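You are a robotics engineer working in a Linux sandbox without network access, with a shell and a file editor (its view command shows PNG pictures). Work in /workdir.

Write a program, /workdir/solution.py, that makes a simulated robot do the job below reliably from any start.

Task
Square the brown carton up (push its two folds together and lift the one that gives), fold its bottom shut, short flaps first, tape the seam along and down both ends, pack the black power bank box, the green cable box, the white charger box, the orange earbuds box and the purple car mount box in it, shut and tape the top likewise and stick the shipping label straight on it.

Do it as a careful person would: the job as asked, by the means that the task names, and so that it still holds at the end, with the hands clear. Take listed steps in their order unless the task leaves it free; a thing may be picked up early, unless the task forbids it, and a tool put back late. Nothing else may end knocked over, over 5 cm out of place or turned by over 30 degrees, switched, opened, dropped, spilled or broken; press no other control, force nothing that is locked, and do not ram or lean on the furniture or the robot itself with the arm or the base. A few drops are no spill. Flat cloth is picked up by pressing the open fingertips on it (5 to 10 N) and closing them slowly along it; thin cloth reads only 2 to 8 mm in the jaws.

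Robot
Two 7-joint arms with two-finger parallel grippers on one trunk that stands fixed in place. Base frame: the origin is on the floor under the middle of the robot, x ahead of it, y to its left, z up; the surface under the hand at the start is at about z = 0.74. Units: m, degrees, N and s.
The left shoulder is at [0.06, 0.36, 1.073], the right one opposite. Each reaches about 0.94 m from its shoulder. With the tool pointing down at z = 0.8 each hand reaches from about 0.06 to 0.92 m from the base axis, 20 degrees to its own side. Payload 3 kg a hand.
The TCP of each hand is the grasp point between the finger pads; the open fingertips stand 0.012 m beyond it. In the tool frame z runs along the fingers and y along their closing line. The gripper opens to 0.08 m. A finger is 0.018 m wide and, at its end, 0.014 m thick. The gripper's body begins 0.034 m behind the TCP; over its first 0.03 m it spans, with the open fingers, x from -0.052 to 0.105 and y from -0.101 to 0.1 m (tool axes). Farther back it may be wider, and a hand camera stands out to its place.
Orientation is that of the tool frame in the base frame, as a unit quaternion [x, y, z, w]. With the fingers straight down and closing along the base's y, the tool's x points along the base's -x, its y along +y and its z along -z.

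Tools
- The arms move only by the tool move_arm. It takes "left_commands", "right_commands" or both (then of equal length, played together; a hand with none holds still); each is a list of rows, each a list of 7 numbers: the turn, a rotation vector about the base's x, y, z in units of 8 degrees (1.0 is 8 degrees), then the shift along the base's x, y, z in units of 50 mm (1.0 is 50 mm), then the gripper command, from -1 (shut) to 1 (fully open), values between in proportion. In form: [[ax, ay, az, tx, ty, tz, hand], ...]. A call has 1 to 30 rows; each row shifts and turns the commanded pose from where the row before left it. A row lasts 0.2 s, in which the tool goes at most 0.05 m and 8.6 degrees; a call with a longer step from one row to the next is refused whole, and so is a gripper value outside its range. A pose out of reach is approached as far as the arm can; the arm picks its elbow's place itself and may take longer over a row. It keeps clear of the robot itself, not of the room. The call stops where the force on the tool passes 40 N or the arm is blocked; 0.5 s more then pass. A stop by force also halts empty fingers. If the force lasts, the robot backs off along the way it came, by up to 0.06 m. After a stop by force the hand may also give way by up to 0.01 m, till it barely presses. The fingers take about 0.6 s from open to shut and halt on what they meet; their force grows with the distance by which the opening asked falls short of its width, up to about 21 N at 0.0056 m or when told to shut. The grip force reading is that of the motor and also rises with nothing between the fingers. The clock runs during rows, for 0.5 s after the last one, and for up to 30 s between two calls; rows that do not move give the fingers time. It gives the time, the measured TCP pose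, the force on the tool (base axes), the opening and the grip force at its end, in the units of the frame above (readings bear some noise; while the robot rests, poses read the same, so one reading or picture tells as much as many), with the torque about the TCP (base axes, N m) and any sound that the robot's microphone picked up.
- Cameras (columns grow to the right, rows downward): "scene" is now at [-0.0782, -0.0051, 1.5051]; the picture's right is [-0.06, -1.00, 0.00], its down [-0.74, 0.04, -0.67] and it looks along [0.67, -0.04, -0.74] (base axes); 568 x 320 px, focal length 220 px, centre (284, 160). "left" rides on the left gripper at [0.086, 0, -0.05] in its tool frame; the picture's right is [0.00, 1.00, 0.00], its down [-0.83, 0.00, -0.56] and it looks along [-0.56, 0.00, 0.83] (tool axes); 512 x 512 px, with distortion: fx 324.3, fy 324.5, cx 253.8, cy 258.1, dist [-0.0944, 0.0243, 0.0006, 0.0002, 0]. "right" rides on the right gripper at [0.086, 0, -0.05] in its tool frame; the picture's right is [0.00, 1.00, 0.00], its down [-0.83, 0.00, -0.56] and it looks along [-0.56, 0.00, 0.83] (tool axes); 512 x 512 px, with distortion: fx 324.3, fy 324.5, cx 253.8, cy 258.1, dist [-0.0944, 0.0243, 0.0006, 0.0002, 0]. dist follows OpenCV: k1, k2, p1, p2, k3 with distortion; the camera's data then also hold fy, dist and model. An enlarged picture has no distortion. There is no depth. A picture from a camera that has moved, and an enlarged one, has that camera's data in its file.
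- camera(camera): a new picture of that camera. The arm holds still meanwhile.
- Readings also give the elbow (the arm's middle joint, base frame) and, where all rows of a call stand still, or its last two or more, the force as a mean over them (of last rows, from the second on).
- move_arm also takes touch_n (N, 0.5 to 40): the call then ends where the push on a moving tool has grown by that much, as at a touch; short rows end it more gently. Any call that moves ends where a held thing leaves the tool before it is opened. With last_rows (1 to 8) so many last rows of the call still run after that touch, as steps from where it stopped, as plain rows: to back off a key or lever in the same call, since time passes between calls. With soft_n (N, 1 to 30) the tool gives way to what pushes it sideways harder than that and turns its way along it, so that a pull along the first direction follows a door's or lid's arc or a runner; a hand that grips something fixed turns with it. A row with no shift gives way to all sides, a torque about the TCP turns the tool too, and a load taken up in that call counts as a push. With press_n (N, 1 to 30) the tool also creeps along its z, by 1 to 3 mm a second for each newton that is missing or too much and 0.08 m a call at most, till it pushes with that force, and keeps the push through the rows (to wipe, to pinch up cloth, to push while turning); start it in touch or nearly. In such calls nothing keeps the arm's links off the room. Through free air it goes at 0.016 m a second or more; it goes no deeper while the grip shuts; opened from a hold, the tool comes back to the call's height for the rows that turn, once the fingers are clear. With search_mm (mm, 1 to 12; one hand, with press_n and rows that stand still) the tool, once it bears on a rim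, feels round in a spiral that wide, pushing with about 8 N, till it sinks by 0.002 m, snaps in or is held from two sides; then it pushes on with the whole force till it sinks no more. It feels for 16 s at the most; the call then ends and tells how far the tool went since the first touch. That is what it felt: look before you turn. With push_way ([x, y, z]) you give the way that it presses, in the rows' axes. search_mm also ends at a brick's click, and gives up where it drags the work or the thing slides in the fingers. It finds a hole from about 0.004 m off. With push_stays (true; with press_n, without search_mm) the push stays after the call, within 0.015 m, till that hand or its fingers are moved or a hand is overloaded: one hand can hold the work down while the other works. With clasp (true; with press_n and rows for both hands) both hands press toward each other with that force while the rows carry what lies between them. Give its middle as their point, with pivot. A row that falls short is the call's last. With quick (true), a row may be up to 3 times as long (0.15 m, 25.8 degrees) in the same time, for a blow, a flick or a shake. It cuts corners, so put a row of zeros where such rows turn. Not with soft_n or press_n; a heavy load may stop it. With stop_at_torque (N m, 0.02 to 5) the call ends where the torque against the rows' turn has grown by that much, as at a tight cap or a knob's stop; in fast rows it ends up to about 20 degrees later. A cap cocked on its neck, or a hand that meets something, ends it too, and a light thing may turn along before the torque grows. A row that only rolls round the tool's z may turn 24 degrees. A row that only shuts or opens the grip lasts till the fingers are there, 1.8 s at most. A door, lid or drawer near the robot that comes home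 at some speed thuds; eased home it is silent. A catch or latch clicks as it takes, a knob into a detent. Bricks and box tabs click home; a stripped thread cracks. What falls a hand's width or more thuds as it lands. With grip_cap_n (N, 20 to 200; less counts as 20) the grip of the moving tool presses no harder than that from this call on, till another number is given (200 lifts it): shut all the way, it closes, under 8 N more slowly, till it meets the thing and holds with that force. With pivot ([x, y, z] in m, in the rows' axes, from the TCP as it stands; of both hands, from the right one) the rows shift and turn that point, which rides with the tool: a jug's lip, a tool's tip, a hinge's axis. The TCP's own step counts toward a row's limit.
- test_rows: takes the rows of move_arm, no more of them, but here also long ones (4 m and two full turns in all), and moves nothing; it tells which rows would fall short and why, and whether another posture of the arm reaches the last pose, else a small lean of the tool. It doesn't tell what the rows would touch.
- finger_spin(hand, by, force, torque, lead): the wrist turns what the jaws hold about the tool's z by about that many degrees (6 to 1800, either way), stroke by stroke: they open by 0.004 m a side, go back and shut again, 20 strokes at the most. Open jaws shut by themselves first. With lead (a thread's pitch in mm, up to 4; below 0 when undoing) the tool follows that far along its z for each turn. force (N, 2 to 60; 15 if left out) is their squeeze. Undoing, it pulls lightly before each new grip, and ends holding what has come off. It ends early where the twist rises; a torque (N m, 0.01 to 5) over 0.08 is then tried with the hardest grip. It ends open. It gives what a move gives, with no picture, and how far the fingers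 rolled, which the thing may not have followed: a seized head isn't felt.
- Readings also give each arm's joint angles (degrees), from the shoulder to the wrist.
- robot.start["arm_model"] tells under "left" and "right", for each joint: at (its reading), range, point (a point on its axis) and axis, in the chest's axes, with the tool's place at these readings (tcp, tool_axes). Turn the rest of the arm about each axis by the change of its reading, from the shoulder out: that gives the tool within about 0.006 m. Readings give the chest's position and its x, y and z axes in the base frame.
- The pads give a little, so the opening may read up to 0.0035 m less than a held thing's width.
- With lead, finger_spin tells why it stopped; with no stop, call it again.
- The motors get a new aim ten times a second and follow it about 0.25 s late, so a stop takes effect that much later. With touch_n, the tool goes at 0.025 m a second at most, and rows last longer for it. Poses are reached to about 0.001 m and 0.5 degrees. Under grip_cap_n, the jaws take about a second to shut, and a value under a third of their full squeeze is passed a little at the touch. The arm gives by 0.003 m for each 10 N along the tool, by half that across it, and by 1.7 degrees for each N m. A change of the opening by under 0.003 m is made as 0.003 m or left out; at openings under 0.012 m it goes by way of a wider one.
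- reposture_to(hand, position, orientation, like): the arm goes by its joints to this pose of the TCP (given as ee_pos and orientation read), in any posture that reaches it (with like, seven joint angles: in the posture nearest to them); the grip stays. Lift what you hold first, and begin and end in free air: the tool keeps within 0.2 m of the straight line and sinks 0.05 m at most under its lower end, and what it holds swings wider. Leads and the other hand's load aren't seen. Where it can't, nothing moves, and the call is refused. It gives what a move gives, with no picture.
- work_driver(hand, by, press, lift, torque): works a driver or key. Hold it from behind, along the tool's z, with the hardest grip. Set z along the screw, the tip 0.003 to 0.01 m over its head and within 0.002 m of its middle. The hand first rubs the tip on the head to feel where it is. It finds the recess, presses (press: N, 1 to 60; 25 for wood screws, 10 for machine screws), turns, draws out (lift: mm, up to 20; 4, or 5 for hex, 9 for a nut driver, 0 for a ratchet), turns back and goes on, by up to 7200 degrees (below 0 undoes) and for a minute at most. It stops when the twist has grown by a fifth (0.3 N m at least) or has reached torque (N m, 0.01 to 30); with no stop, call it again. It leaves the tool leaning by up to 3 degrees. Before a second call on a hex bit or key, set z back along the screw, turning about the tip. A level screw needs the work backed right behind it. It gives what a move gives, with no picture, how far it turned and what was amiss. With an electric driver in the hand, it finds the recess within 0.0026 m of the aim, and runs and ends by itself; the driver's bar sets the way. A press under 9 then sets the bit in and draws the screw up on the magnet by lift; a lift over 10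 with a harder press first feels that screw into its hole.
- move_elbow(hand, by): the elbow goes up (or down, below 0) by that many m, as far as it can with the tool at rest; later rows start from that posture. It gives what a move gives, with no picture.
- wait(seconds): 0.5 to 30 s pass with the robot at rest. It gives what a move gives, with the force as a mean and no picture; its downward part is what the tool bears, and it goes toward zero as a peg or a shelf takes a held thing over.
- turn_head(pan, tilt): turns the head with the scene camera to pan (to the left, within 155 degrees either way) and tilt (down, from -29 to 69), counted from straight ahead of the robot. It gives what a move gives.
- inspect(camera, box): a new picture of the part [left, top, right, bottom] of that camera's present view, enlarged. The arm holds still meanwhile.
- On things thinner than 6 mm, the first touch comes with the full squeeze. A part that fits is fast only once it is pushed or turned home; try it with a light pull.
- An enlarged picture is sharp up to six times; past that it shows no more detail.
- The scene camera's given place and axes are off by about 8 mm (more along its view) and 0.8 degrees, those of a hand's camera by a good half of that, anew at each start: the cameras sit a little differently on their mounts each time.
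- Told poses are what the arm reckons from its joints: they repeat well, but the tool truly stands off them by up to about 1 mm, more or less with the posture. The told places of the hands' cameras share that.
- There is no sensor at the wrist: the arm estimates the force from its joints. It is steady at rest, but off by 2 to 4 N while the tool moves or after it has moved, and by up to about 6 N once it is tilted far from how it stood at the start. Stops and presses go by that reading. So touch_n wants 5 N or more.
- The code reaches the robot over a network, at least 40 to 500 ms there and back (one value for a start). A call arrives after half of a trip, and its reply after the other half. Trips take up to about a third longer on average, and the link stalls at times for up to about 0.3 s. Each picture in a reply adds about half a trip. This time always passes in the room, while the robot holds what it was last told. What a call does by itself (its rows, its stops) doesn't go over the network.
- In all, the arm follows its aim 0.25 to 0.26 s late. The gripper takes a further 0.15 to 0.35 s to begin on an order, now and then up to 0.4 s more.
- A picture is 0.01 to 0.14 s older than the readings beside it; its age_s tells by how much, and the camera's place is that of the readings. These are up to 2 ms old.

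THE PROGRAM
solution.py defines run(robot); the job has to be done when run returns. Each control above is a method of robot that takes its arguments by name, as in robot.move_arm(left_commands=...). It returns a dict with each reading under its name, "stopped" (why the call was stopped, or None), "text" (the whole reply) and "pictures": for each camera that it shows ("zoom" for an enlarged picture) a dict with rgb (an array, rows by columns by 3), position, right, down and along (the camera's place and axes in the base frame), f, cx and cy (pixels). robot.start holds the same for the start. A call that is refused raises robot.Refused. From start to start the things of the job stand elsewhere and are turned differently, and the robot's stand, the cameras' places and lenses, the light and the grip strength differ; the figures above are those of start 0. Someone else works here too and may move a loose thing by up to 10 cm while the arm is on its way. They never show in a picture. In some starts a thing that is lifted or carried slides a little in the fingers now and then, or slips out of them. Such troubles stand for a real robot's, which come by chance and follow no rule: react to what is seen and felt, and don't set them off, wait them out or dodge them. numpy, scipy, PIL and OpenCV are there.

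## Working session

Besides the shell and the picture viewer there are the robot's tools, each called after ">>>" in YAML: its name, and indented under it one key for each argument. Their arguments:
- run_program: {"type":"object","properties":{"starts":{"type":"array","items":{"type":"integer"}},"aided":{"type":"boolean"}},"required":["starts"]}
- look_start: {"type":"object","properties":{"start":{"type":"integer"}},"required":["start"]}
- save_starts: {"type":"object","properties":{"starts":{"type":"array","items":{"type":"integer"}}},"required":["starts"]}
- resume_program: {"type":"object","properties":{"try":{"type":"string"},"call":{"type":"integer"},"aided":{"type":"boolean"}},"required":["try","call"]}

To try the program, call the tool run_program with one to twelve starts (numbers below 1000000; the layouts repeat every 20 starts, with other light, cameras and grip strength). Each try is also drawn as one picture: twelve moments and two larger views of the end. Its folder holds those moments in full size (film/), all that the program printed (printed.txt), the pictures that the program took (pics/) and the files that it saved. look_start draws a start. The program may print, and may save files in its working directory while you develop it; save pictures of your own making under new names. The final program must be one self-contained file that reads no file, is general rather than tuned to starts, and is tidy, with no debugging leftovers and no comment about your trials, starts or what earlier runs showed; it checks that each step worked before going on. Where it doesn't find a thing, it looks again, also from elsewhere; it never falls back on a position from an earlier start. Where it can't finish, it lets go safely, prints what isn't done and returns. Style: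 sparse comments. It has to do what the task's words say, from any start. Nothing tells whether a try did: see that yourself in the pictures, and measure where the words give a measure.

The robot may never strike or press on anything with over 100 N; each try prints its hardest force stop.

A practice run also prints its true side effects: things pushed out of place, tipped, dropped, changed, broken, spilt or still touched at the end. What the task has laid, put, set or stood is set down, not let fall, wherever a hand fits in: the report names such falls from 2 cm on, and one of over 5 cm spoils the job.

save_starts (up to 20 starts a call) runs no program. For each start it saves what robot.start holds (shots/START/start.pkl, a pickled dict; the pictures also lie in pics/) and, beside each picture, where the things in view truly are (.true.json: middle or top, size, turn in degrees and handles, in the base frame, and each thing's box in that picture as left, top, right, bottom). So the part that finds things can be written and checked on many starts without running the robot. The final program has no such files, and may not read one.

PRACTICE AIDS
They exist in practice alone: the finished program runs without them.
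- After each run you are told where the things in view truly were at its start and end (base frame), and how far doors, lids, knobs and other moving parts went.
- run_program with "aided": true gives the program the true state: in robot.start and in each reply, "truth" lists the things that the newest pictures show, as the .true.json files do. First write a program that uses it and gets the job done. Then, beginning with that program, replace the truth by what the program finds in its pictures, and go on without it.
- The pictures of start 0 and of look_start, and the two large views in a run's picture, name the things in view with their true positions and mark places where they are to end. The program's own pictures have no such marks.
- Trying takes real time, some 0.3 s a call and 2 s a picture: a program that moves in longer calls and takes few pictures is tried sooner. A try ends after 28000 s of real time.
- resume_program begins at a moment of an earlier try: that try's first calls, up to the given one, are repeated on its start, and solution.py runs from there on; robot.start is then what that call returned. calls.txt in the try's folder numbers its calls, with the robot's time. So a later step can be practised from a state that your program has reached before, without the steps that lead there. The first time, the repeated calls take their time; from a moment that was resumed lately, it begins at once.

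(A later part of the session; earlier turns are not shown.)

```bash
cd /workdir; for s in 140 141 142 143; do echo "--- $s"; awk '/^=====/{st=$2" "$3} /^#[0-9]+/{n=$1} /!!/{print n, st, $0}' runs/094_start$s/log.txt | cut -c1-170; done
```

```text
--- 140
#192 take_gun #181    !! DRILL drop stand 0.4
#194 take_gun #181    !! take_gun Stuck('drill') 
#203 take_gun #201    saw tape [0.565,-0.35] -24 s0.60 err [-1,-1] -0.6 t176 !! moved 0.042 178
#241 take_gun #201    !! take_gun Stuck('the hand does not get round the tape gun') 
#313 take_gun #270    !! take_gun Stuck('the hand does not get round the tape gun') 
#550 stow_gun #313    !! drill end tape [0.587,-0.333] -47 s0.56 err [-2,1] 0.5 t176 [1.70000e-02 1.76989e+02]
#593 take_gun #550    !! take_gun Stuck('the hand does not get round the tape gun') 
#596 start_over #593    carton [0.557,-0.048] -7.3 flaps [89,88,83,90] looks 4 err [-3,0] -0.3 true [89,88,90,90] !! moved 0.052 2
#666 take_gun #623    !! take_gun Stuck('the hand does not get round the tape gun') 
#739 take_gun #696    !! take_gun Stuck('the hand does not get round the tape gun') 
#879 stow_gun #739    !! drill end tape [0.614,-0.327] -73 s0.54 [1.60000e-02 1.76816e+02]
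#882 stow_gun #739    carton [0.617,-0.077] -6.8 flaps [92,89,89,71] looks 4 err [-2,0] 0.2 true [88,88,90,None] !! moved 0.054 0
#924 pack black    !! DRILL tip black
#928 pack black    inside black !! no ([-0.048, 0.288, 0.014], -81, 0)
#932 pack black    saw black [0.492,0.274] -2 s1.51 err [0,0] 0.2 t0 !! moved 0.023 0
#969 pack green    !! DRILL tip green
#973 pack green    inside green !! no ([0.017, 0.345, 0.021], 155, 90)
#977 pack green    saw green [0.574,0.315] -2 s0.85 err [1,-1] 33.6 t90 !! moved 0.046 1
#1069 sort_out green    saw green [0.574,0.292] 4 s1.43 err [0,0] -0.4 t180 !! moved 0.069 179
#1104 sort_out green    inside green !! no ([0.023, 0.322, 0.012], 105, 180)
#1158 sort_out green    !! sort_out Stuck('stopped in row 5 (left hand): the force on the tool passed its limit at 40 N (the readings are from after the stop); the comman
#1172 sort_out green    !! sort_out Stuck('stopped in row 5 (left hand): the force on the tool passed its limit at 40 N (the readings are from after the stop); the comman
#1174 sort_out green    inside green !! no ([0.023, 0.337, 0.012], 108, 180)
#1227 sort_out green    !! sort_out Stuck('stopped in row 3 (left hand): the force on the tool passed its limit at 40 N (the readings are from after the stop); the comman
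#1245 sort_out green    saw green [0.579,0.326] 12 s1.73 err [-1,0] -0.2 t180 !! moved 0.035 5
#1311 pack orange    !! DRILL lose orange
#1333 pack purple    still purple [0.706,0.251] 2 s1.44 err [-1,0] 0.1 t0 !! no
--- 141
#38 open_blank #21    !! DRILL jam
#38 open_blank #21    !! open_blank Stuck('drill') 
#46 open_blank #45    !! open_blank Stuck('the flat carton is not in sight') 
#56 open_blank #55    !! open_blank Stuck('the flat carton is not in sight') 
--- 142
#198 take_gun #187    !! DRILL drop stand 0.7
#200 take_gun #187    !! take_gun Stuck('drill') 
#209 take_gun #207    saw tape [0.651,-0.187] -41 s0.74 err [1,0] 0.5 t0 !! moved 0.053 52
#244 stow_gun #236    !! drill end tape [0.632,-0.232] 8 s0.76 err [0,0] 0.1 t0 [0.004 2.123]
#269 stow_gun #268    !! DRILL drop back 0.6
#272 stow_gun #268    saw tape [0.671,-0.097] 46 s0.59 err [-48,133] -8.7 t39 !! moved 0.141 179
#281 stow_gun #268    still tape [0.67,-0.097] 47 s0.61 err [0,1] 0.1 t176 !! no
#297 right_gun #291    saw tape [0.564,-0.152] 38 s0.75 err [2,1] 0.1 t90 !! moved 0.107 33
#464 right_gun #291    !! drill end tape [0.569,-0.14] 43 s0.66 err [0,-1] -1.1 t90 [ 0.116 91.949]
#466 right_gun #291    carton [0.578,0.015] -0.7 flaps [79,95,76,94] looks 4 err [-3,-18] -9.7 true [89,None,90,None] !! moved 0.031 9
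#536 pack green    !! DRILL tip green
#541 pack green    inside green !! no ([0.002, 0.403, 0.021], -89, 90)
#546 pack green    saw green [0.544,0.436] 6 s1.02 err [2,0] -34.6 t90 !! moved 0.081 8
#578 pack green    saw green [0.542,0.441] -179 s0.85 err [0,2] 38.8 t90 !! moved 0.003 11
#608 pack green    still green [0.542,0.442] 5 s0.86 err [0,1] 41.8 t90 !! no
#636 sort_out green    !! reposture_to was refused (it found no way there; nothing moved)
#642 sort_out green    !! DRILL lose green
#642 sort_out green    !! #643 heard thud
#733 pack white    !! pack Stuck('the white charger box is not in the carton') 
#733 pack white    !! DRILL gave up the white charger box is not in the carton
#758 pack orange    !! DRILL tip orange
#762 pack orange    inside orange !! no ([0.1, 0.487, 0.015], -86, 0)
#766 pack orange    saw orange [0.732,0.482] -9 s1.43 err [1,1] -0.7 t0 !! moved 0.021 9
--- 143
#197 take_gun #186    !! DRILL drop stand 0.7
#197 take_gun #186    !! #198 heard thud
#199 take_gun #186    !! take_gun Stuck('drill') 
#208 take_gun #206    saw tape [0.639,-0.345] -52 s0.72 err [1,0] -0.1 t0 !! moved 0.042 70
#235 stow_gun #227    !! drill end tape [0.601,-0.378] 11 s0.77 err [0,0] 0.5 t0 [0.008 2.102]
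#249 take_gun #235    !! DRILL drop far 0.4
#251 take_gun #235    !! take_gun Stuck('drill') 
#272 take_gun #258    !! take_gun Stuck('the tape gun is not in sight') 
#293 take_gun #279    !! take_gun Stuck('the tape gun is not in sight') 
#371 stow_gun #294    !! drill end tape [0.601,-0.378] 11 s0.32 [0.008 2.162]
#391 flip #376    !! flip Stuck('the carton is not in sight') 
```

```bash
cd /workdir; sed -n 1,330p dev/p2_vision.py
```

```text
from p1_core import *

TABLE = 0.74
END, SIDE, HINGE, TOP = 0.1138, 0.0787, 0.077, 0.0025
ROLLER = np.array([0.1415, -0.0505, 0])
BOXES = {'black power bank box': (0.056, 0.1, 0.028), 'green cable box': (0.042, 0.1, 0.024),
         'white charger box': (0.052, 0.07, 0.034), 'orange earbuds box': (0.052, 0.052, 0.03),
         'purple car mount box': (0.05, 0.062, 0.034)}
CAMERAS = (*HANDS, 'scene')
# log green, log red over green, log blue over green; and their spreads
COLOURS = {'black': ((4.2, 0.02, 0), (0.6, 0.1, 0.1)), 'green': ((4.9, -0.6, -0.36), (0.7, 0.3, 0.2)),
           'white': ((5.5, 0.02, -0.02), (0.25, 0.07, 0.07)), 'orange': ((4.9, 0.52, -0.95), (0.7, 0.18, 0.3)),
           'purple': ((4.6, 0.38, 0.3), (0.7, 0.2, 0.16)), 'red': ((4.4, 0.8, -0.06), (0.7, 0.25, 0.12)),
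           'brown': ((4.9, 0.23, -0.3), (0.4, 0.08, 0.09)), 'blue': ((5.1, -0.08, 0.06), (0.4, 0.06, 0.06))}


class View:
    """A picture with its camera's place; fix is the shift and turn by which the camera sits off its mount."""

    def __init__(self, camera, picture, fix=np.zeros(6), screens=()):
        self.camera, self.rgb, self.screens = camera, picture['rgb'], list(screens)
        self.size = np.array(self.rgb.shape[1::-1])
        self.f = np.array([picture['f'], picture.get('fy') or picture['f']])
        self.centre = np.array([picture['cx'], picture['cy']]) - 0.5
        self.dist = np.zeros(5) if picture.get('dist') is None else np.array(picture['dist'], float)
        self.told = pose(picture['position'], np.column_stack([picture[k] for k in ('right', 'down', 'along')]))
        self.log = cv2.GaussianBlur(np.log(self.rgb.astype(np.float32) + 12), (0, 0), 0.7)
        self.mend(fix)

    def mend(self, fix):
        self.pose = self.told @ pose(fix[:3], Rotation.from_rotvec(fix[3:]).as_matrix())
        self.origin = self.pose[:3, 3]

    def pixels(self, points):
        """Where points show; those far out of the picture get a place outside it."""
        x, y, z = np.moveaxis((points - self.origin) @ self.pose[:3, :3], -1, 0)
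        x, y = np.clip([x, y] / np.maximum(z, 1e-4), -1.7, 1.7)
        (k1, k2, p1, p2, _), r = self.dist, x * x + y * y
        s = 1 + r * (k1 + r * k2)
        return np.stack([x * s + 2 * p1 * x * y + p2 * (r + 2 * x * x), y * s + 2 * p2 * x * y + p1 * (r + 2 * y * y)], -1) * self.f + self.centre

    def rays(self, pixels):
        xy = cv2.undistortPoints(((pixels - self.centre) / self.f)[:, None], np.eye(3), self.dist)[:, 0]
        return unit(np.c_[xy, np.ones(len(xy))])

    def shows(self, pixels, margin=2):
        return ((pixels > margin) & (pixels < self.size - 1 - margin)).all(-1)

    def sample(self, pixels):
        """Log colours at pixels (rows, columns, 2); not a number outside the picture."""
        return cv2.remap(self.log, pixels.astype(np.float32), None, cv2.INTER_LINEAR, borderValue=(np.nan,) * 3)


def calibrate(views):
    """How each camera sits off its mount: rays to features that two views share have to meet."""
    def features(view):
        found, looks = sift.detectAndCompute(cv2.cvtColor(view.rgb, cv2.COLOR_RGB2GRAY), None)
        if len(found) < 8:
            return np.zeros((2, 3)), np.zeros((2, 128))
        return view.rays(np.array([k.pt for k in found])), np.sqrt(looks / looks.sum(1, keepdims=True))

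    def meet(a, ra, b, rb):
        n, d = np.cross(ra, rb), b - a
        s = np.sum(n * n, 1) + 1e-12
        ta, tb = (np.sum(np.cross(d, r) * n, 1) / s for r in (rb, ra))
        return np.sum(d * n, 1) / np.sqrt(s) / (np.hypot(ta, tb) + 1e-9), ta, tb

    def placed(poses, index, rays):
        return poses[index, :3, 3], np.einsum('nij,nj->ni', poses[index, :3, :3], rays)

    def misses(x):
        for view in views:
            view.mend(x.reshape(3, 6)[CAMERAS.index(view.camera)])
        poses = np.array([view.pose for view in views])
        return meet(*placed(poses, first, ra), *placed(poses, second, rb))[0]

    sift, pairs = cv2.SIFT_create(1200, contrastThreshold=0.015, enable_precise_upscale=True), []
    seen = [features(view) for view in views]
    for i, j in combinations(range(len(views)), 2):
        A, B, alike = views[i].told, views[j].told, seen[i][1] @ seen[j][1].T
        best, top = alike.argmax(1), np.partition(alike, -2)[:, -2:]
        ok = (alike.argmax(0)[best] == np.arange(len(best))) & (1 - top[:, 1] < 0.7 * (1 - top[:, 0]))
        ra, rb = seen[i][0][ok], seen[j][0][best[ok]]
        miss, ta, tb = meet(A[:3, 3], ra @ A[:3, :3].T, B[:3, 3], rb @ B[:3, :3].T)
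        ok = (abs(miss) < 0.03) & (np.minimum(ta, tb) > 0.17) & (ta < 2)
        if apart(A, B)[0] > 0.04 and ok.sum() >= 6:
            pairs += [(i, j, a, b, min(1, 5 / np.sqrt(ok.sum()))) for a, b in zip(ra[ok], rb[ok])]
    if len(pairs) < 200:
        raise Stuck('the cameras share too little to be calibrated')
    first, second, ra, rb, weight = map(np.array, zip(*pairs))
    x, spread = np.zeros(18), np.repeat([0.003, 0.005, 0.003, 0.005, 0.006, 0.009], 3)
    for scale in (0.01, 0.004, 0.002, 0.0015):
        def costs(x):
            e = misses(x) / scale
            return np.r_[weight * np.sign(e) * np.sqrt(np.log1p(e * e)), x / spread]
        x = least_squares(costs, x, x_scale=spread, max_nfev=8).x
    misses(x)
    return dict(zip(CAMERAS, x.reshape(3, 6)))


# ---- models: lists of prisms, each a pose and a shape (half sizes; a round one has no width)

def block(T, x, y, z):
    low, high = np.array([x, y, z], float).T
    return T @ pose((low + high) / 2), tuple((high - low) / 2)


def disc(T, x, y, radius, z):
    return T @ pose([x, y, np.mean(z)]), (radius, 0, np.ptp(z) / 2)


@lru_cache(maxsize=500)
def outline(shape):
    """A prism's edges in short pieces, and the normals and offsets of its faces."""
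    a, b, h = shape
    if b:
        corners = np.array([[a, b], [-a, b], [-a, -b], [a, -b]])
    else:
        corners = a * np.column_stack([f(np.linspace(0, 360, 16 if a > 0.02 else 8, endpoint=False)) for f in (cosd, sind)])
    after = np.roll(corners, -1, 0)
    lines = [((*p, z), (*q, z)) for p, q in zip(corners, after) for z in {h, -h}]
    lines += [((*p, -h), (*p, h)) for p in corners if b]
    pieces = []
    for p, q in np.array(lines):
        if norm(q - p) > 0.007:
            marks = np.linspace(p, q, int(norm(q - p) / 0.025) + 2)
            pieces += zip(marks, marks[1:])
    normals = np.cross(unit(np.c_[after - corners, np.zeros(len(corners))]), Z)
    return np.array(pieces), np.vstack([normals, Z, -Z]), np.r_[np.sum(normals[:, :2] * corners, 1), h, h]


def pieces_of(solids):
    return np.concatenate([at(T, outline(shape)[0]) for T, shape in solids])


def hidden(origin, points, solids):
    covered, reach = np.zeros(len(points), bool), norm(points - origin, axis=1)
    for T, shape in solids:
        _, normals, offsets = outline(shape)
        normals = normals @ T[:3, :3].T
        rate = unit(origin - points) @ normals.T
        t = (offsets - (points - T[:3, 3]) @ normals.T) / np.where(rate == 0, 1e-9, rate)
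        enter, leave = np.where(rate < 0, t, 0).max(1), np.where(rate < 0, np.inf, t).min(1)
        covered |= np.minimum(leave, reach) - np.maximum(enter, 0) > 0.001
    return covered


def clearance(points, solids):
    return min((at(inv(T), points) @ outline(shape)[1].T - outline(shape)[2]).max(-1).min() for T, shape in solids)


def panel(T, length, inset, upper, lower):
    """A wall of the carton with its flaps; T is at its upper rim, with x outward."""
    thick, wide = (-0.0018, 0.0018), (0.0025 - length / 2, length / 2 - 0.0025)
    return [block(T, thick, (-length / 2, length / 2), (inset - 0.101, -inset)),
            block(T @ pose(-inset * Z, turn(Y, -upper)), thick, wide, (0, 0.0755)),
            block(T @ pose((inset - 0.101) * Z, turn(Y, lower)), thick, wide, (-0.0755, 0))]


def carton_model(K, shear, flaps, lower):
    """The flaps are the left, right, near and far one; lower is the fold of those underneath."""
    across = 0.0767 * np.array([-sind(shear), cosd(shear), 0])
    walls = ((across, 90, 0.2215, 0), (-across, -90, 0.2215, 0),
             (-0.1115 * X, 180 + shear, 0.151, 0.004), (0.1115 * X, shear, 0.151, 0.004))
    return [solid for (p, yaw, length, inset), flap in zip(walls, flaps)
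            for solid in panel(K @ flat(*p, yaw), length, inset, flap, lower)]


def blank_model(C):
    walls = ((0, 0.0018, 0.2215, 0), (-0.186, 0.0042, 0.149, 0.004), (-0.149, 0.0108, 0.2215, 0), (0.036, 0.008, 0.149, 0.004))
    return [solid for y, z, length, inset in walls for solid in panel(C @ pose([0.0505, y, z], turn(Y, 90)), length, inset, 0, 0)]


def gun_model(G):
    return [block(G, (-0.1525, -0.0235), (-0.027, -0.006), (-0.015, 0.015)), disc(G, 0.036, 0.0095, 0.0535, (-0.023, 0.025)),
            disc(G, 0.036, 0.0095, 0.037, (0.025, 0.0255)), disc(G, *ROLLER[:2], 0.012, (-0.025, 0.026))]


def slab(T, size):
    """A block whose top has its middle at T."""
    return block(T, (-size[1] / 2, size[1] / 2), (-size[0] / 2, size[0] / 2), (-size[2], 0))


def box_model(B, size):
    """A box, and the patterned band at the near end of its top."""
    return [slab(B, size), slab(B @ pose(-0.43 * size[1] * X), (size[0], 0.14 * size[1], 0))]


def label_model(L, bend):
    """The outline of a label that hangs from its near end."""
    def across(T):
        return block(T, (0, 1e-5), (-0.038, 0.038), (0, 0))

    T = L @ pose(-0.057 * X)
    lines = [across(T)]
    for share in (0, 0.2, 0.41, 0.2, 0.13, 0.06):
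        T = T @ pose(R=turn(Y, bend * share))
        lines += [block(T, (0, 0.019), (y, y + 1e-5), (0, 0)) for y in (-0.038, 0.038)]
        T = T @ pose(0.019 * X)
    return lines + [across(T)]


def hand_model(T, gap):
    fingers = [block(T @ pose(s * gap / 2 * Y, turn(Z, 90 - 90 * s)), (-0.011, 0.011), (0, wide), z)
               for s in SIDES for wide, z in ((0.017, (-0.012, 0.013)), (0.028, (-0.04, -0.012)))]
    return fingers + [block(T, (-0.033, 0.028), (-0.103, 0.103), (-0.11, -0.034)), disc(T, 0, 0, 0.055, (-0.3, -0.11))]


def arm_model(arm, joints, T, gap):
    points = arm.chain(joints)[1]
    return hand_model(T, gap) + [disc(pose(p, aim(q - p, [0.3, 0.5, 0.8])), 0, 0, 0.062, (-0.05, round(norm(q - p), 2) + 0.05))
                                 for p, q in ((points[1], points[3]), (points[3], points[5]))]


def moved(T, p):
    return T @ flat(p[0], p[1], 0, p[2])


# ---- fitting

def edges_near(views, model, p, spans, reach):
    """For each piece of edge in sight: the picture's contrast across it, and the pixels it shifts with each parameter."""
    solids = model(p)
    ends = pieces_of(solids)
    middles = np.array([ends.mean(1)] + [pieces_of(model(p + 0.01 * step)).mean(1) for step in np.diag(spans)])
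    found = []
    for view in views:
        pixels = view.pixels(ends)
        along = pixels[:, 1] - pixels[:, 0]
        ok = view.shows(pixels).all(1) & (norm(along, axis=1) > 3.5)
        ok[ok] = ~hidden(view.origin, middles[0, ok], solids + view.screens)
        if ok.any():
            normals, shifts = unit(along[ok]) @ [[0, 1], [-1, 0]], view.pixels(middles[:, ok])
            spots = view.pixels(np.linspace(*ends[ok].swapaxes(0, 1), 8, axis=1)[:, 1:-1])
            found.append((view, spots, normals, 100 * np.einsum('kni,ni->nk', shifts[1:] - shifts[0], normals)))
    if not found:
        return np.zeros((0, 3)), np.zeros((0, len(p)))
    slopes = np.concatenate([f[3] for f in found])
    radius = int(min(70, 5 + reach * np.percentile(norm(slopes, axis=1), 90)))
    steps, contrast = np.arange(-radius - 1, radius + 2), []
    for view, spots, normals, _ in found:
        line = spots[:, :, None] + normals[:, None, None] * steps[:, None]
        colours = view.sample(line.reshape(len(line), -1, 2)).reshape(*line.shape[:3], 3).mean(1)
        contrast.append(np.nan_to_num(norm(colours[:, 2:] - colours[:, :-2], axis=-1)))
    return np.concatenate(contrast), slopes


def fit(views, model, guess, spans, reaches=(1, 0.35, 0, 0)):
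    """Moves a model's edges onto those in the views, within spans of the guess. Gives also the share that met one."""
    guess, spans = np.array(guess, float), np.array(spans, float)
    u, n, share = np.zeros(len(guess)), len(guess), 0
    for reach in reaches:
        contrast, slopes = edges_near(views, model, guess + u * spans, spans, reach)
        if len(slopes) < 4:
            return guess, 0
        rows, t = np.arange(len(slopes)), np.arange(contrast.shape[1]) - contrast.shape[1] // 2
        before, after = np.roll(contrast, 1, 1), np.roll(contrast, -1, 1)
        peaks = contrast ** 2 / (contrast ** 2 + 0.1 ** 2) * ((contrast >= before) & (contrast > after))
        peaks[:, [0, -1]] = 0
        step = np.zeros(n)
        if reach:
            # try a grid of poses, then each joint of the model by itself
            ramp = t / (2.5 + 0.3 * reach * norm(slopes, axis=1))[:, None]
            near = np.maximum(np.maximum.accumulate(peaks + ramp, 1) - ramp, np.maximum.accumulate((peaks - ramp)[:, ::-1], 1)[:, ::-1] + ramp)
            grid = np.array(list(product(np.linspace(-1, 1, 9), repeat=min(n, 3)))) @ np.eye(n)[:3]
            for moves in [grid] + [np.outer(np.linspace(-1, 1, 17), axis) for axis in np.eye(n)[3:]] + [0.25 * grid]:
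                tries = step + reach * moves
                index = np.clip(np.rint(tries @ slopes.T).astype(int) - t[0], 0, len(t) - 1)
                step = tries[np.argmax(np.maximum(near[rows, index], 0).sum(1) - 0.5 * np.sum((u + tries) ** 2, 1))]
        else:
            exact = t + 0.5 * (after - before) / np.maximum(2 * contrast - before - after, 1e-6)
            for width in (3, 2, 1.5):
                pull = peaks * np.exp(-0.5 * ((exact - (slopes @ step)[:, None]) / width) ** 2)
                weight, goal = pull.max(1), exact[rows, pull.argmax(1)]
                step = np.linalg.solve(slopes.T * weight @ slopes + 4 * np.eye(n), slopes.T @ (weight * goal) - 4 * u)
            share = weight.mean()
        u += step
    return guess + u * spans, share


def search(views, model, guess, spans, rings=1, merit=lambda solids: 0):
    """The best fit from a grid of guesses over the first two parameters, and its score."""
    def scored(start, *reaches):
        p, share = fit(views, model, start, spans, *reaches)
        return p, share + merit(model(p))

    grid = np.array(list(product(range(-rings, rings + 1), repeat=2))) @ np.diag(spans)[:2] * 1.25
    return scored(max((scored(guess + offset) for offset in grid), key=lambda f: f[1])[0], (0.35, 0, 0))


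def standing_out(views, solid):
    """How well a block's outline parts one even ground from other colours inside it."""
    (T, half), scores = solid, []
    for view in views:
        rims = []
        for margin in (0.005, -0.004):
            corners = view.pixels(at(T, np.array(list(product(SIDES, repeat=3))) * np.add(half, [margin, margin, 0])))
            hull = cv2.convexHull(corners.astype(np.float32))[:, 0]
            spots = np.concatenate([np.linspace(p, q, int(norm(q - p) / 3) + 1) for p, q in zip(hull, np.roll(hull, 1, 0))])
            rims.append(tones(view.sample(spots[None])[0]))
        if not np.isnan(rims[0]).any() and not hidden(view.origin, T[None, :3, 3], view.screens)[0]:
            outer, inner = (np.exp(-0.5 * np.sum(((rim - np.median(rims[0], 0)) / [0.35, 0.06, 0.06]) ** 2, 1)) for rim in rims)
            scores.append(outer.mean() - inner.mean())
    return np.mean(scores) if scores else 0


class Plan:
    """A part of the table as seen from above, for things of one height: the median of all views."""
    CELL = 0.0025

    def __init__(self, views, z, xs, ys):
        self.z, self.corner, layers = z, np.array([xs[0], ys[0]]), []
        coarse = [int(np.ptp(r) / self.CELL / 4) + 1 for r in (xs, ys)]
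        grid = np.dstack(np.meshgrid(*[np.arange(n) * 4 + 1.5 for n in coarse])) * self.CELL + self.corner
        points = np.dstack([grid, np.full(grid.shape[:2], z)])
        for view in views:
            pixels = view.pixels(points).astype(np.float32)
            pixels[hidden(view.origin, points.reshape(-1, 3), view.screens).reshape(grid.shape[:2])] = np.nan
            layers.append(view.sample(np.nan_to_num(cv2.resize(pixels, None, fx=4, fy=4), nan=-9)))
        layers = np.sort(layers, 0)
        count = np.sum(~np.isnan(layers), 0)[None]
        self.log = sum(np.take_along_axis(layers, k // 2, 0)[0] for k in (count - 1, count)) / 2

    @staticmethod
    def edges(image, axis, along):
        """How plain an edge is that lies across that axis, over a stretch of along."""
        rise = np.nan_to_num(np.roll(image, 1, axis) - np.roll(image, -1, axis))[..., :3]
        rise = cv2.transform(cv2.blur(rise, np.minimum(along, 9)) ** 2, np.ones((1, 3)))
        return cv2.blur(cv2.dilate(rise / (rise + 0.1 ** 2), None), along)
```

```bash
cd /workdir; sed -n 331,640p dev/p2_vision.py
```

```text
    def front(self):
        """The x of the plainest edge that runs from side to side."""
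        rise = norm(np.nan_to_num(self.log[:, 4:] - self.log[:, :-4]), axis=-1)
        return self.corner[0] + self.CELL * (2 + np.argmax(np.percentile(rise, 35, axis=0)))

    def find(self, size, yaws, colour, keep=3):
        """The likeliest poses of a rectangle, by its edges and its colour."""
        (w, l), whole, found = np.rint(np.array(size[:2]) / self.CELL).astype(int), np.array(self.log.shape[1::-1]), []
        image = np.dstack([self.log, np.nan_to_num(likeness(self.log, colour))])
        for yaw in yaws:
            R = turn(Z, yaw)[:2, :2]
            box = np.ceil(abs(R.T) @ whole).astype(int)
            M = np.c_[R, whole / 2 - R @ box / 2]
            turned = cv2.warpAffine(image, M, box, flags=cv2.INTER_LINEAR | cv2.WARP_INVERSE_MAP, borderValue=(np.nan,) * 3 + (0,))
            inside, around = (cv2.boxFilter(turned[..., 3], -1, (l + k, w + k), normalize=False) for k in (0, 8))
            score = 4 * (inside / (l * w) - (around - inside) / (8 * (l + w + 8)))
            for axis, along, half in ((1, (1, w), l // 2), (0, (l, 1), w // 2)):
                side = self.edges(turned, axis, along)
                score += np.roll(side, half, axis) + np.roll(side, -half, axis)
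            for _ in range(keep):
                _, best, _, spot = cv2.minMaxLoc(score)
                found.append((best, flat(*(M @ [*spot, 1] * self.CELL + self.corner), self.z, yaw)))
                cv2.circle(score, spot, 6, 0, -1)
        kept = []
        for _, T in sorted(found, key=lambda f: -f[0]):
            if len(kept) < keep and not any(close(T, other, 0.015, 20) for other in kept):
                kept.append(T)
        return kept


def tones(log):
    r, g, b = np.moveaxis(log, -1, 0)
    return np.stack([g, r - g, b - g], -1)


def likeness(log, colour):
    """How near log colours are to a colour, from 0 to 1."""
    middle, spread = np.array(COLOURS[colour], np.float32)
    return np.exp(-0.5 * np.sum(((tones(log) - middle) / spread) ** 2, -1))


def across_seam(view, K, x, z):
    """The colours on a line that crosses the seam's at x, z."""
    middle = np.array([x, 0, z])
    if hidden(view.origin, at(K, [middle]), view.screens + [slab(K, (2 * SIDE, 2 * END - 0.004, 0.1))])[0]:
        return np.zeros((51, 3))
    points = middle + np.linspace(-0.005, 0.005, 7)[:, None, None] * (X if z > 0 else Z) + np.linspace(-0.05, 0.05, 51)[:, None] * Y
    return view.sample(view.pixels(at(K, points))).mean(0)


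def tape_edges(row):
    """The contrast of two edges a tape's width apart."""
    step = np.nan_to_num(norm(row[4:] + row[3:-1] - row[1:-3] - row[:-4], axis=1)) / 2
    return max(np.minimum(step[:-k], step[k:]).max() for k in (23, 24, 25))


class Thing:
    """Something on the table: a coloured rectangle at some height gives guesses, its model the exact place."""
    SPANS = (0.012, 0.008, 4)

    def __init__(self, name, colour, size, z, least, model=None, offsets=(pose(),), yaws=range(-42, 43, 3)):
        self.name, self.colour, self.size, self.z, self.least = name, colour, size, z, least
        self.model, self.offsets, self.yaws = model or (lambda T: [slab(T, size)]), offsets, yaws
        self.place = self.home = None

    def near(self, views, T, rings=1, **options):
        p, score = search(views, lambda p: self.model(moved(T, p)), np.zeros(3), self.SPANS, rings, **options)
        return moved(T, p), score

    def within(self, views, xs, ys, rings=0):
        guesses = Plan(views, self.z, xs, ys).find(self.size, self.yaws, self.colour)
        return max((self.near(views, T @ offset, rings) for T in guesses for offset in self.offsets), key=lambda f: f[1])

    def take(self, place, score):
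        if score < self.least:
            raise Stuck(f'the {self.name} is not in sight')
        self.place = place
        return place

    def register(self, views, xs, ys):
        self.home = self.take(*self.within(views, xs, ys))
        return self.home


class Box(Thing):
    def __init__(self, name, size, mat, banded=True):
        super().__init__(name, name.split()[0], size, mat.z + size[2], 0.85, partial(box_model, size=size) if banded else None,
                         (pose(), flat(0, 0, 0, 180))[:1 + banded], range(-90, 90, 6))
        self.mat = mat

    def tipped(self):
        w, l, h = self.size
        return [Box(self.name, size, self.mat, False) for size in {(h, l, w), (h, w, l)}]

    def on_mat(self, T):
        return (abs(at(inv(self.mat.place), T[:3, 3])[:2]) < np.divide(self.mat.size[1::-1], 2)).all()

    def near(self, views, T, rings=1):
        T = flat(*T[:2, 3], (self.mat.z if self.on_mat(T) else TABLE) + self.size[2], yaw_of(T))
        return super().near(views, T, rings, merit=lambda solids: standing_out(views, solids[0]))

    def within(self, views, xs, ys, rings=1):
        return super().within(views, xs, ys, rings)


class Gun(Thing):
    # roll, pitch and height of the handle: lying properly, upside down, on its roller, on its roll
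    RESTS = ((0, 0, 0.029), (180, 0, 0.026), (90, 7, 0.018), (-90, 21, 0.033))

    def __init__(self):
        offsets = [flat(0, 0, height - 0.045, yaw) @ pose(R=turn(Y, -pitch) @ turn(X, roll)) @ pose([0.088, 0.0165, 0])
                   for roll, pitch, height in self.RESTS for yaw in (0, 180)]
        super().__init__('tape gun', 'red', (0.025, 0.13), TABLE + 0.045, 0.55, gun_model, offsets, range(-90, 90, 5))

    @staticmethod
    def roll(T):
        return 90 * round(np.arctan2(T[2, 1], T[2, 2]) / np.radians(90))

    def near(self, views, T, rings=1):
        def placed(p):
            return pose(T[:3, 3] + p[[0, 1, 3]], turn(Z, p[2]) @ turn(X, p[4]) @ turn(Y, p[5]) @ T[:3, :3])

        if T[2, 2] > 0.999:
            return super().near(views, T, rings)
        p, share = search(views, lambda p: gun_model(placed(p)), np.zeros(6), (0.018, 0.018, 7, 0.004, 4, 4), rings)
        return placed(p), share - 0.08


class Eyes(Rig):
    """Knows where things are. K is the carton's frame: at the middle of its upper rim, x along the seam."""
    # x, y, z, yaw and pitch of the left hand; the right one mirrors them
    LOOKOUTS = ((0.38, 0.45, 1.15, 0, 0), (0.58, 0.33, 1.07, 170, 15), (0.55, 0.3, 1.05, 90, 25),
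                (0.5, 0.3, 1.05, 45, -15), (0.52, 0.3, 1.05, 0, 25), (0.38, 0.2, 1.15, 0, 0))

    def __init__(self, robot):
        super().__init__(robot)
        self.head, self.fix = View('scene', robot.start['pictures']['scene']), dict.fromkeys(CAMERAS, np.zeros(6))
        self.mat = Thing('mat', 'blue', (0.23, 0.33, 0.008), TABLE + 0.008, 0.5)
        self.blank = Thing('flat carton', 'brown', (0.37, 0.253), TABLE + 0.009, 0.37, blank_model, [pose([0, 0.075, -0.009])])
        self.gun = Gun()
        self.label = Thing('label', 'white', (0.076, 0.114, 0), TABLE + 0.0755, 0.6)
        self.boxes = [Box(name, size, self.mat) for name, size in BOXES.items()]

    def look(self, *hands, centre=None, half=0.17):
        """Views from those hands, and from the head round a centre."""
        pictures = [(h, self.call('camera', camera=h)['pictures'][h]) for h in hands]
        if centre is not None:
            reach = half * self.head.f / norm(centre - self.head.origin) * self.head.size / self.head.size[1]
            middle = np.clip(self.head.pixels(np.array(centre)), 20, self.head.size - 20)
            box = np.clip([middle - reach, middle + reach], 0, self.head.size).astype(int).ravel().tolist()
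            pictures.append(('scene', self.call('inspect', camera='scene', box=box)['pictures']['zoom']))
        arms = [s for h in HANDS for s in arm_model(self.arms[h], self.joints(h), self.tcp(h), self.gap(h))]
        return [View(camera, picture, self.fix[camera], arms) for camera, picture in pictures]

    def tour(self, hands, lookouts, up=0):
        views = []
        for x, y, z, yaw, pitch in lookouts:
            self.go(**{h: pose([x, s * y, z + up], turn(Z, -s * yaw) @ turn(Y, pitch) @ DOWN) for h, s in zip(HANDS, SIDES) if h in hands})
            views += self.look(*hands)
        return views

    def survey(self):
        views = []
        for up in (0, 0.06):
            views += self.tour(HANDS, self.LOOKOUTS[:1], up)
            for centre in ([0.6, 0.25, 0.76], [0.6, -0.25, 0.76], [0.85, 0.05, 0.85]):
                views += self.look(centre=centre, half=0.2 + up)
            views += self.tour(HANDS, self.LOOKOUTS[1:], up)
            try:
                return self.take_stock(views)
            except Stuck:
                if up:
                    raise

    def take_stock(self, views):
        self.fix = calibrate(views)
        M = self.mat.register(views, (0.2, 1), (0, 0.75))
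        x, y = M[:2, 3]
        self.edge = Plan(views, TABLE, (max(x - 0.33, 0.25), x - 0.14), (-0.45, 0.5)).front() - 0.002
        xs = self.edge - 0.08, self.edge + 0.45
        self.bound = at(M, [self.edge + 0.12 - x, -self.mat.size[0] / 2, 0])[1]
        self.lane = np.clip(0, self.bound - 0.27, self.bound - 0.21)
        self.blank.register(views, xs, (y - 0.7, y - 0.03))
        self.gun.register(views, xs, (-0.75, y - 0.3))
        self.label.register(views, xs, (-0.8, self.gun.home[1, 3] + 0.05))
        for box in self.boxes:
            box.register(views, (x - 0.22, x + 0.22), (y - 0.17, y + 0.17))

    def see(self, thing, *hands, half=None):
        """Looks for a thing where it was; if it is not plainly there, round about."""
        x, y, z = thing.place[:3, 3]
        views = self.look(*hands, centre=half and [x, y, z], half=half)
        found = thing.near(views, thing.place)
        if found[1] < 1.2 * thing.least or not close(found[0], thing.place, 0.01, 6):
            views += self.look(centre=[x, y, z], half=0.25)
            reach = 0.13 + max(thing.size)
            found = max(thing.near(views, found[0]), thing.within(views, (x - reach, x + reach), (y - reach, y + reach)), key=lambda f: f[1])
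        return thing.take(*found)

    def scan(self, h, centre):
        """Views from several places over a hand's side of the table, and the ranges of x and y that they cover."""
        self.one(h, raised(self.cmd[h], 1.0))
        views = self.tour([h], self.LOOKOUTS[:1]) + self.look(centre=centre, half=0.3) + self.tour([h], self.LOOKOUTS[2:5], 0.03)
        return views, (self.edge - 0.08, self.edge + 0.5), (-0.3, 0.75) if h == 'left' else (-0.8, 0.3)

    def find(self, thing, h):
        with suppress(Stuck):
            return self.see(thing, h, half=0.17)
        return thing.take(*thing.within(*self.scan(h, thing.place[:3, 3])))

    def is_still_there(self, thing, h):
        T, views = thing.place, self.look(h, centre=thing.place[:3, 3])
        p, share = fit(views, lambda p: thing.model(moved(T, p)), np.zeros(3), (0.008, 0.006, 4))
        return share > 0.48 and close(moved(T, p), T, 0.007, 6)

    def see_tube(self, T):
        """The opened carton lies on a short wall and leans; T is its middle once it is pushed upright."""
        def model(p):
            R = turn(X, p[3]) @ np.column_stack([Z, Y, -X])
            return carton_model(moved(T, p) @ pose([-0.0505, -0.007 - 0.1115 * sind(p[3]), 0.1115 * (cosd(p[3]) - 1)], R), p[3], [0] * 4, 0)

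        views = self.look(*HANDS, centre=T[:3, 3])
        for rings in (1, 4):
            p, share = search(views, model, np.array([0, 0, 0, -18]), (0.015, 0.015, 4, 10), rings)
            if share > 0.48:
                return moved(T, p)
        raise Stuck('the carton has not opened to a tube')

    def see_carton(self, *expected, hands=HANDS):
        """Finds the carton; its flaps may stand anywhere between as they were and as expected."""
        def model(p):
            return carton_model(moved(K, p), p[3], p[4:], 0 if K[2, 3] > TABLE + 0.14 else 90)

        K, spans, expected = self.K, (0.02, 0.02, 6, 3, 12, 12, 12, 12), np.r_[expected, self.flaps[len(expected):]]
        others = [(4 + k, angle) for k, (a, b) in enumerate(zip(self.flaps, expected))
                  for angle in np.linspace(a, b, int(abs(a - b) / 22) + 1, endpoint=False)]
        views = self.look(*hands, centre=K[:3, 3])
        for rings in (1, 4):
            p, share = search(views, model, np.r_[0, 0, 0, 0, expected], spans, rings)
            for k, angle in others:
                if abs(angle - p[k]) > 12:
                    other, better = fit(views, model, np.where(np.arange(8) == k, angle, p), np.r_[np.divide(spans[:4], 8), spans[4:]], (1, 0))
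                    if better > share + 0.02:
                        p, share = other, better
            if share > 0.53 and norm(p[:2]) < 0.025:
                break
            views += self.look(centre=K[:3, 3], half=0.25) if rings == 1 else []
        if share < 0.43:
            raise Stuck('the carton is not in sight')
        self.K, self.flaps = moved(K, p), list(p[4:])
        return views

    def in_hand(self, droop=None):
        """The TCP in the gun's frame."""
        return pose(self.held, turn(Y, -(self.droop if droop is None else droop)) @ DOWN)

    def see_held_gun(self):
        def model(p):
            return gun_model(T @ inv(pose([p[1], p[4] - 0.0165, p[2]], turn(Z, -p[3]) @ turn(Y, -p[0]) @ DOWN)))

        T, (u, _, w) = self.tcp('right'), self.held
        views = self.look('right', centre=(T @ inv(self.in_hand()))[:3, 3], half=0.22)
        fits = [fit(views, model, [droop, u + du, w, 0, 0], (8, 0.008, 0.005, 0.7, 0.002))
                for droop in (self.droop, -15, 0, 12, 24) for du in (0, -0.01)]
        p, share = max(fits, key=lambda f: f[1])
        if share < 0.45 or not self.holds('right', 0.022):
            raise Stuck('the tape gun does not sit in the hand')
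        self.held, self.droop = np.array([p[1], -0.0165, p[2]]), p[0]

    def sees_inside(self, box):
        """Whether the carton's mouth shows enough of a box's colour."""
        views = self.see_carton(hands=['left'])
        x, y = np.meshgrid(np.arange(-0.1, 0.1, 0.0025), np.arange(-0.06, 0.07, 0.0025))
        points = at(self.K, np.dstack([x, y, np.full_like(x, -0.05)]))
        areas = [np.sum(likeness(view.sample(view.pixels(points)), box.colour) > 0.3) * 0.0025 ** 2 for view in views]
        return max(areas) > 0.18 * box.size[0] * box.size[1]

    def see_tape(self):
        """Whether the flaps stay shut, and whether tape shows at each of some spots along the seam and down the ends."""
        self.flaps[:2] = 50, 50
        views = self.see_carton(90, 90)
        along = [(x, 0.003) for x in np.linspace(-0.1, 0.1, 9)]
        rows = [across_seam(views[2], self.K, *spot) for spot in along]
        if any(row[20:31].mean() < min(row[:6].mean(), row[-6:].mean()) - 0.45 for row in rows):
            self.flaps[:2] = np.minimum(self.flaps[:2], 55)
            return False, [False]
        self.flaps = [90] * 4
        self.go(self.K @ pose([0.095, 0.12, 0.08], aim(-Z, X + 0.7 * Y)), over=self.K[2, 3] + 0.16)
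        views += self.look('left')
        self.park('left')
        return True, [max(tape_edges(across_seam(view, self.K, *spot)) for view in views) > 0.075
                      for spot in along + list(product((-END, END), (-0.015, -0.033)))]

    def see_held_label(self, S):
        """How the label hangs off the place S that it is meant for."""
        def model(p):
            return label_model(S @ flat(p[0], p[1], p[4], p[2]) @ pose(R=turn(X, p[5])), p[3])

        views = self.look('left', centre=S[:3, 3], half=0.12)
        p, share = max((search(views, model, np.array([0, 0, yaw, 21, 0.044, -16.5]), (0.005, 0.005, 5, 4, 0.002, 2))
                        for yaw in (0, -10, 10)), key=lambda f: f[1])
        if share < 0.55:
            raise Stuck('the label is not in the hand')
        return flat(p[0], p[1], 0, p[2]) if share > 0.78 else pose()

    def see_stuck_label(self, S):
        T, share = self.label.near(self.look('left', centre=S[:3, 3], half=0.12), S)
        if share < 0.55 or not close(T, S, 0.02, 8):
            raise Stuck('the label does not lie straight on the carton')
```

```bash
cd /workdir; for s in 144 145 146 147 148 149 150 151; do echo "--- $s"; awk '/^=====/{st=$2" "$3} /^#[0-9]+/{n=$1} /!!/{print n, $0}' runs/094_start$s/log.txt | grep -v "Stuck('drill')" | cut -c1-150 | sed 's/  */ /g'; done
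```

```text
--- 144
#199 !! DRILL drop far 0.7
#210 saw tape [0.831,-0.445] 0 s0.58 err [85,-297] -3.9 t90 !! moved 0.255 11
#226 !! take_gun Stuck('the tape gun is not in sight') 
#284 !! take_gun Stuck('the hand does not get round the tape gun') 
#567 !! drill end tape [0.739,-0.151] -171 s0.61 err [0,0] -0.1 t90 [1.04000e-01 1.63589e+02]
#625 !! take_gun Stuck('the hand does not get round the tape gun') 
#712 !! take_gun Stuck('the hand does not get round the tape gun') 
#777 !! take_gun Stuck('the hand does not get round the tape gun') 
#1094 !! drill end tape [0.733,-0.154] -174 s0.59 err [-1,0] 0.5 t90 [9.90000e-02 1.61361e+02]
#1109 !! step_back Stuck('the carton is not in sight') 
#1116 carton [0.673,0.013] -3.3 flaps [91,91,55,88] looks 4 err [-4,59] -92.3 true [None,None,None,None] !! moved 0.076 5
#1126 !! flip Stuck('stopped in row 2 (right hand): the force on the tool passed its limit at 51 N (the readings are from after the stop); the comm
--- 145
#38 !! DRILL jam
#224 !! DRILL drop stand 0.4
#235 saw tape [0.51,-0.341] -21 s0.81 err [-2,-1] -0.3 t0 !! moved 0.019 26
#261 !! drill end tape [0.521,-0.324] 8 s0.76 err [-3,-1] 0.8 t0 [0.004 1.848]
#278 !! DRILL drop back 0.0
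#342 !! drill end tape [0.521,-0.324] 8 s0.33 [0.005 1.88 ]
#356 !! step_back Stuck('the carton is not in sight') 
#363 carton [0.52,-0.029] -12.3 flaps [86,74,48,91] looks 4 err [-15,51] -99.3 true [None,None,None,None] !! moved 0.070 3
#372 !! flip Stuck('stopped in row 15 (right hand): the force on the tool passed its limit at 40 N (the readings are from after the stop); the comm
--- 146
#198 !! DRILL drop far 1.0
#209 saw tape [0.851,-0.477] 3 s0.57 err [126,-335] 11.4 t90 !! moved 0.299 180
#225 !! take_gun Stuck('the tape gun is not in sight') 
#246 !! take_gun Stuck('the tape gun is not in sight') 
#323 !! drill end tape [0.851,-0.477] 3 s0.40 [ 0.301 179.64 ]
#337 !! take_gun Stuck('the tape gun is not in sight') 
#358 !! take_gun Stuck('the tape gun is not in sight') 
#379 !! take_gun Stuck('the tape gun is not in sight') 
#457 !! drill end tape [0.851,-0.477] 3 s0.41 [ 0.301 179.64 ]
#472 carton [0.67,0.009] -3.7 flaps [92,85,61,88] looks 4 true [None,None,None,None] !! moved 0.089 6
#494 !! flip Stuck('stopped in row 2 (right hand): the force on the tool passed its limit at 47 N (the readings are from after the stop); the comma
--- 147
#37 !! DRILL jam
#44 saw flat [0.566,0.066] 3 s0.37 err [10,3] 1.9 t0 !! moved 0.015 2
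#216 !! DRILL drop stand 0.4
#227 saw tape [0.639,-0.308] -37 s0.81 err [0,0] 0.0 t0 !! moved 0.005 46
#262 !! drill end tape [0.646,-0.308] 13 s0.79 err [0,0] 0.5 t0 [0.009 5.126]
#279 !! DRILL drop back 0.6
#283 saw tape [0.652,-0.278] -41 s0.83 err [0,0] 0.2 t0 !! moved 0.031 54
#305 !! drill end tape [0.636,-0.305] 8 s0.79 err [0,0] 0.1 t0 [0.005 0.265]
#348 !! DRILL tip black
#352 inside black !! no ([-0.062, 0.292, 0.014], -85, 0)
#356 saw black [0.529,0.286] -6 s1.54 err [1,1] -0.1 t0 !! moved 0.025 1
#370 !! DRILL lose black
#462 !! DRILL tip orange
#466 inside orange !! no ([0.121, 0.405, 0.015], -95, 0)
#470 saw orange [0.733,0.362] -16 s1.56 err [0,0] -0.2 t0 !! moved 0.011 11
--- 148
#37 !! DRILL jam
#44 saw flat [0.519,0.065] 1 s0.40 err [9,0] 0.7 t0 !! moved 0.017 1
#143 !! tape_far_end Stuck('no tape comes off on the flaps') 
#269 !! DRILL drop stand 0.4
#280 saw tape [0.593,-0.327] -28 s0.79 err [1,0] -0.3 t0 !! moved 0.009 39
#308 !! drill end tape [0.601,-0.343] 10 s0.77 err [0,0] 0.0 t0 [0.014 1.011]
#322 !! DRILL drop far 0.4
#333 saw tape [0.712,-0.548] 1 s0.56 !! moved 0.233 10
#434 !! take_gun Stuck('the tape gun cannot be picked up') 
#527 !! take_gun Stuck('the tape gun cannot be picked up') 
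#859 !! drill end tape [0.597,-0.337] 9 s0.77 err [0,0] -0.0 t0 [0.008 2.069]
#956 !! DRILL tip white
#960 inside white !! no ([0.051, 0.295, 0.017], -84, 0)
#964 saw white [0.598,0.269] -6 s1.53 err [0,0] -0.1 t0 !! moved 0.021 1
#995 !! DRILL tip orange
#999 inside orange !! no ([0.121, 0.404, 0.015], -91, 0)
#1012 !! #1013 heard thud
#1015 inside orange !! no ([0.015, 0.249, 0.015], -29, 0)
#1019 saw orange [0.555,0.232] 48 s1.56 err [1,1] -0.8 t0 !! moved 0.186 61
#1037 !! DRILL lose orange
--- 149
#35 !! open_blank Stuck('the fingers slid off the folds') 
#51 !! DRILL jam
#258 !! DRILL drop far 1.0
#269 saw tape [0.729,-0.114] 170 s0.71 !! moved 0.185 160
#303 !! take_gun Stuck('the hand does not get round the tape gun') 
#370 !! take_gun Stuck('the hand does not get round the tape gun') 
#588 !! drill end tape [0.706,-0.122] -179 s0.66 err [0,0] -0.8 t90 [1.57000e-01 1.62147e+02]
#621 !! take_gun Stuck('the hand does not get round the tape gun') 
#624 carton [0.55,0.052] -9.3 flaps [98,88,89,85] looks 4 err [0,1] -0.3 true [89,88,90,90] !! moved 0.043 1
#683 !! take_gun Stuck('the hand does not get round the tape gun') 
#738 !! take_gun Stuck('the hand does not get round the tape gun') 
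#836 !! drill end tape [0.7,-0.124] -178 s0.63 err [2,0] -0.3 t90 [1.51000e-01 1.62385e+02]
#839 carton [0.577,0.047] -9.7 flaps [91,85,89,89] looks 3 err [-2,1] 0.3 true [88,None,90,None] !! moved 0.022 0
#912 !! DRILL lose green
#934 still white [0.603,0.4] 3 s1.10 err [1,1] -0.2 t0 !! no
#962 still orange [0.68,0.513] 3 s1.50 err [1,0] 0.1 t0 !! no
#973 !! DRILL tip orange
#977 carton [0.593,0.119] -10.0 flaps [-32,-19,7,-1] looks 3 err [89,73] -0.0 true [-38,-34,-1,0] !! moved 0.110 0
#977 inside orange !! no ([0.009, 0.416, 0.015], -86, 0)
#982 saw orange [0.675,0.527] -6 s1.49 err [1,0] -0.2 t0 !! moved 0.014 9
#987 still orange [0.675,0.527] -6 s1.49 err [1,0] -0.2 t0 !! no
#1002 carton [0.497,0.067] -10.2 flaps [-40,-32,0,-2] looks 3 err [4,5] -0.2 true [-38,-34,-1,0] !! moved 0.109 0
#1024 still purple [0.7,0.404] 5 s1.13 err [1,0] -0.3 t0 !! no
#1035 !! DRILL tip purple
#1039 inside purple !! no ([0.131, 0.386, 0.017], -77, 0)
#1043 saw purple [0.695,0.422] -176 s1.46 err [1,0] 0.6 t0 !! moved 0.018 179
--- 150
#192 !! DRILL drop stand 0.4
#203 saw tape [0.549,-0.348] -30 s0.78 err [-1,-2] -0.6 t0 !! moved 0.015 35
#229 !! drill end tape [0.531,-0.343] 6 s0.74 err [-1,-1] -0.5 t0 [0.006 1.687]
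#246 !! DRILL drop back 0.3
#310 !! drill end tape [0.531,-0.343] 6 s0.30 [0.006 1.537]
#372 !! DRILL tip black
#376 inside black !! no ([-0.081, 0.328, 0.027], -76, 16)
#380 saw black [0.428,0.315] -170 s1.08 err [13,6] 5.7 t16 !! moved 0.032 175
#421 !! DRILL tip green
#425 inside green !! no ([-0.003, 0.34, 0.021], 160, 90)
#503 !! sort_out Stuck('stopped in row 23 (left hand): the force on the tool passed its limit at 40 N (the readings are from after the stop); the c
#505 inside green !! no ([0.002, 0.313, 0.024], 107, 125)
#555 !! sort_out Stuck('stopped in row 23 (left hand): the force on the tool passed its limit at 40 N (the readings are from after the stop); the c
#566 !! sort_out Stuck('stopped in row 23 (left hand): the force on the tool passed its limit at 40 N (the readings are from after the stop); the c
#568 inside green !! no ([-0.001, 0.324, 0.021], 153, 90)
#670 !! DRILL lose orange
#692 still purple [0.641,0.259] 7 s1.43 err [0,0] 0.2 t0 !! no
--- 151
#190 !! DRILL drop stand 0.4
#201 saw tape [0.642,-0.282] -31 s0.83 err [-1,0] -0.1 t0 !! moved 0.011 41
#228 !! drill end tape [0.628,-0.288] 10 s0.76 err [-1,1] -0.4 t0 [0.004 0.555]
#245 !! DRILL drop back 0.0
#250 saw tape [0.715,-0.159] 169 s0.66 !! moved 0.157 171
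#254 saw tape [0.686,-0.145] 171 s0.69 err [-8,3] 0.1 t90 !! moved 0.033 178
#384 still tape [0.688,-0.144] 171 s0.72 err [-2,2] 1.2 t90 !! no
#416 !! drill end tape [0.69,-0.142] 169 s0.69 err [-1,-3] -0.3 t90 [ 0.156 149.864]
#429 carton [0.621,-0.017] -9.8 flaps [103,79,75,92] looks 4 err [-16,56] -98.8 true [None,None,None,None] !! moved 0.061 1
#441 carton [0.634,-0.001] -1.4 flaps [91,90,78,87] looks 4 err [5,-2] 0.6 true [None,None,None,None] !! moved 0.021 8
#460 !! flip Stuck('the carton is not in sight') 
```

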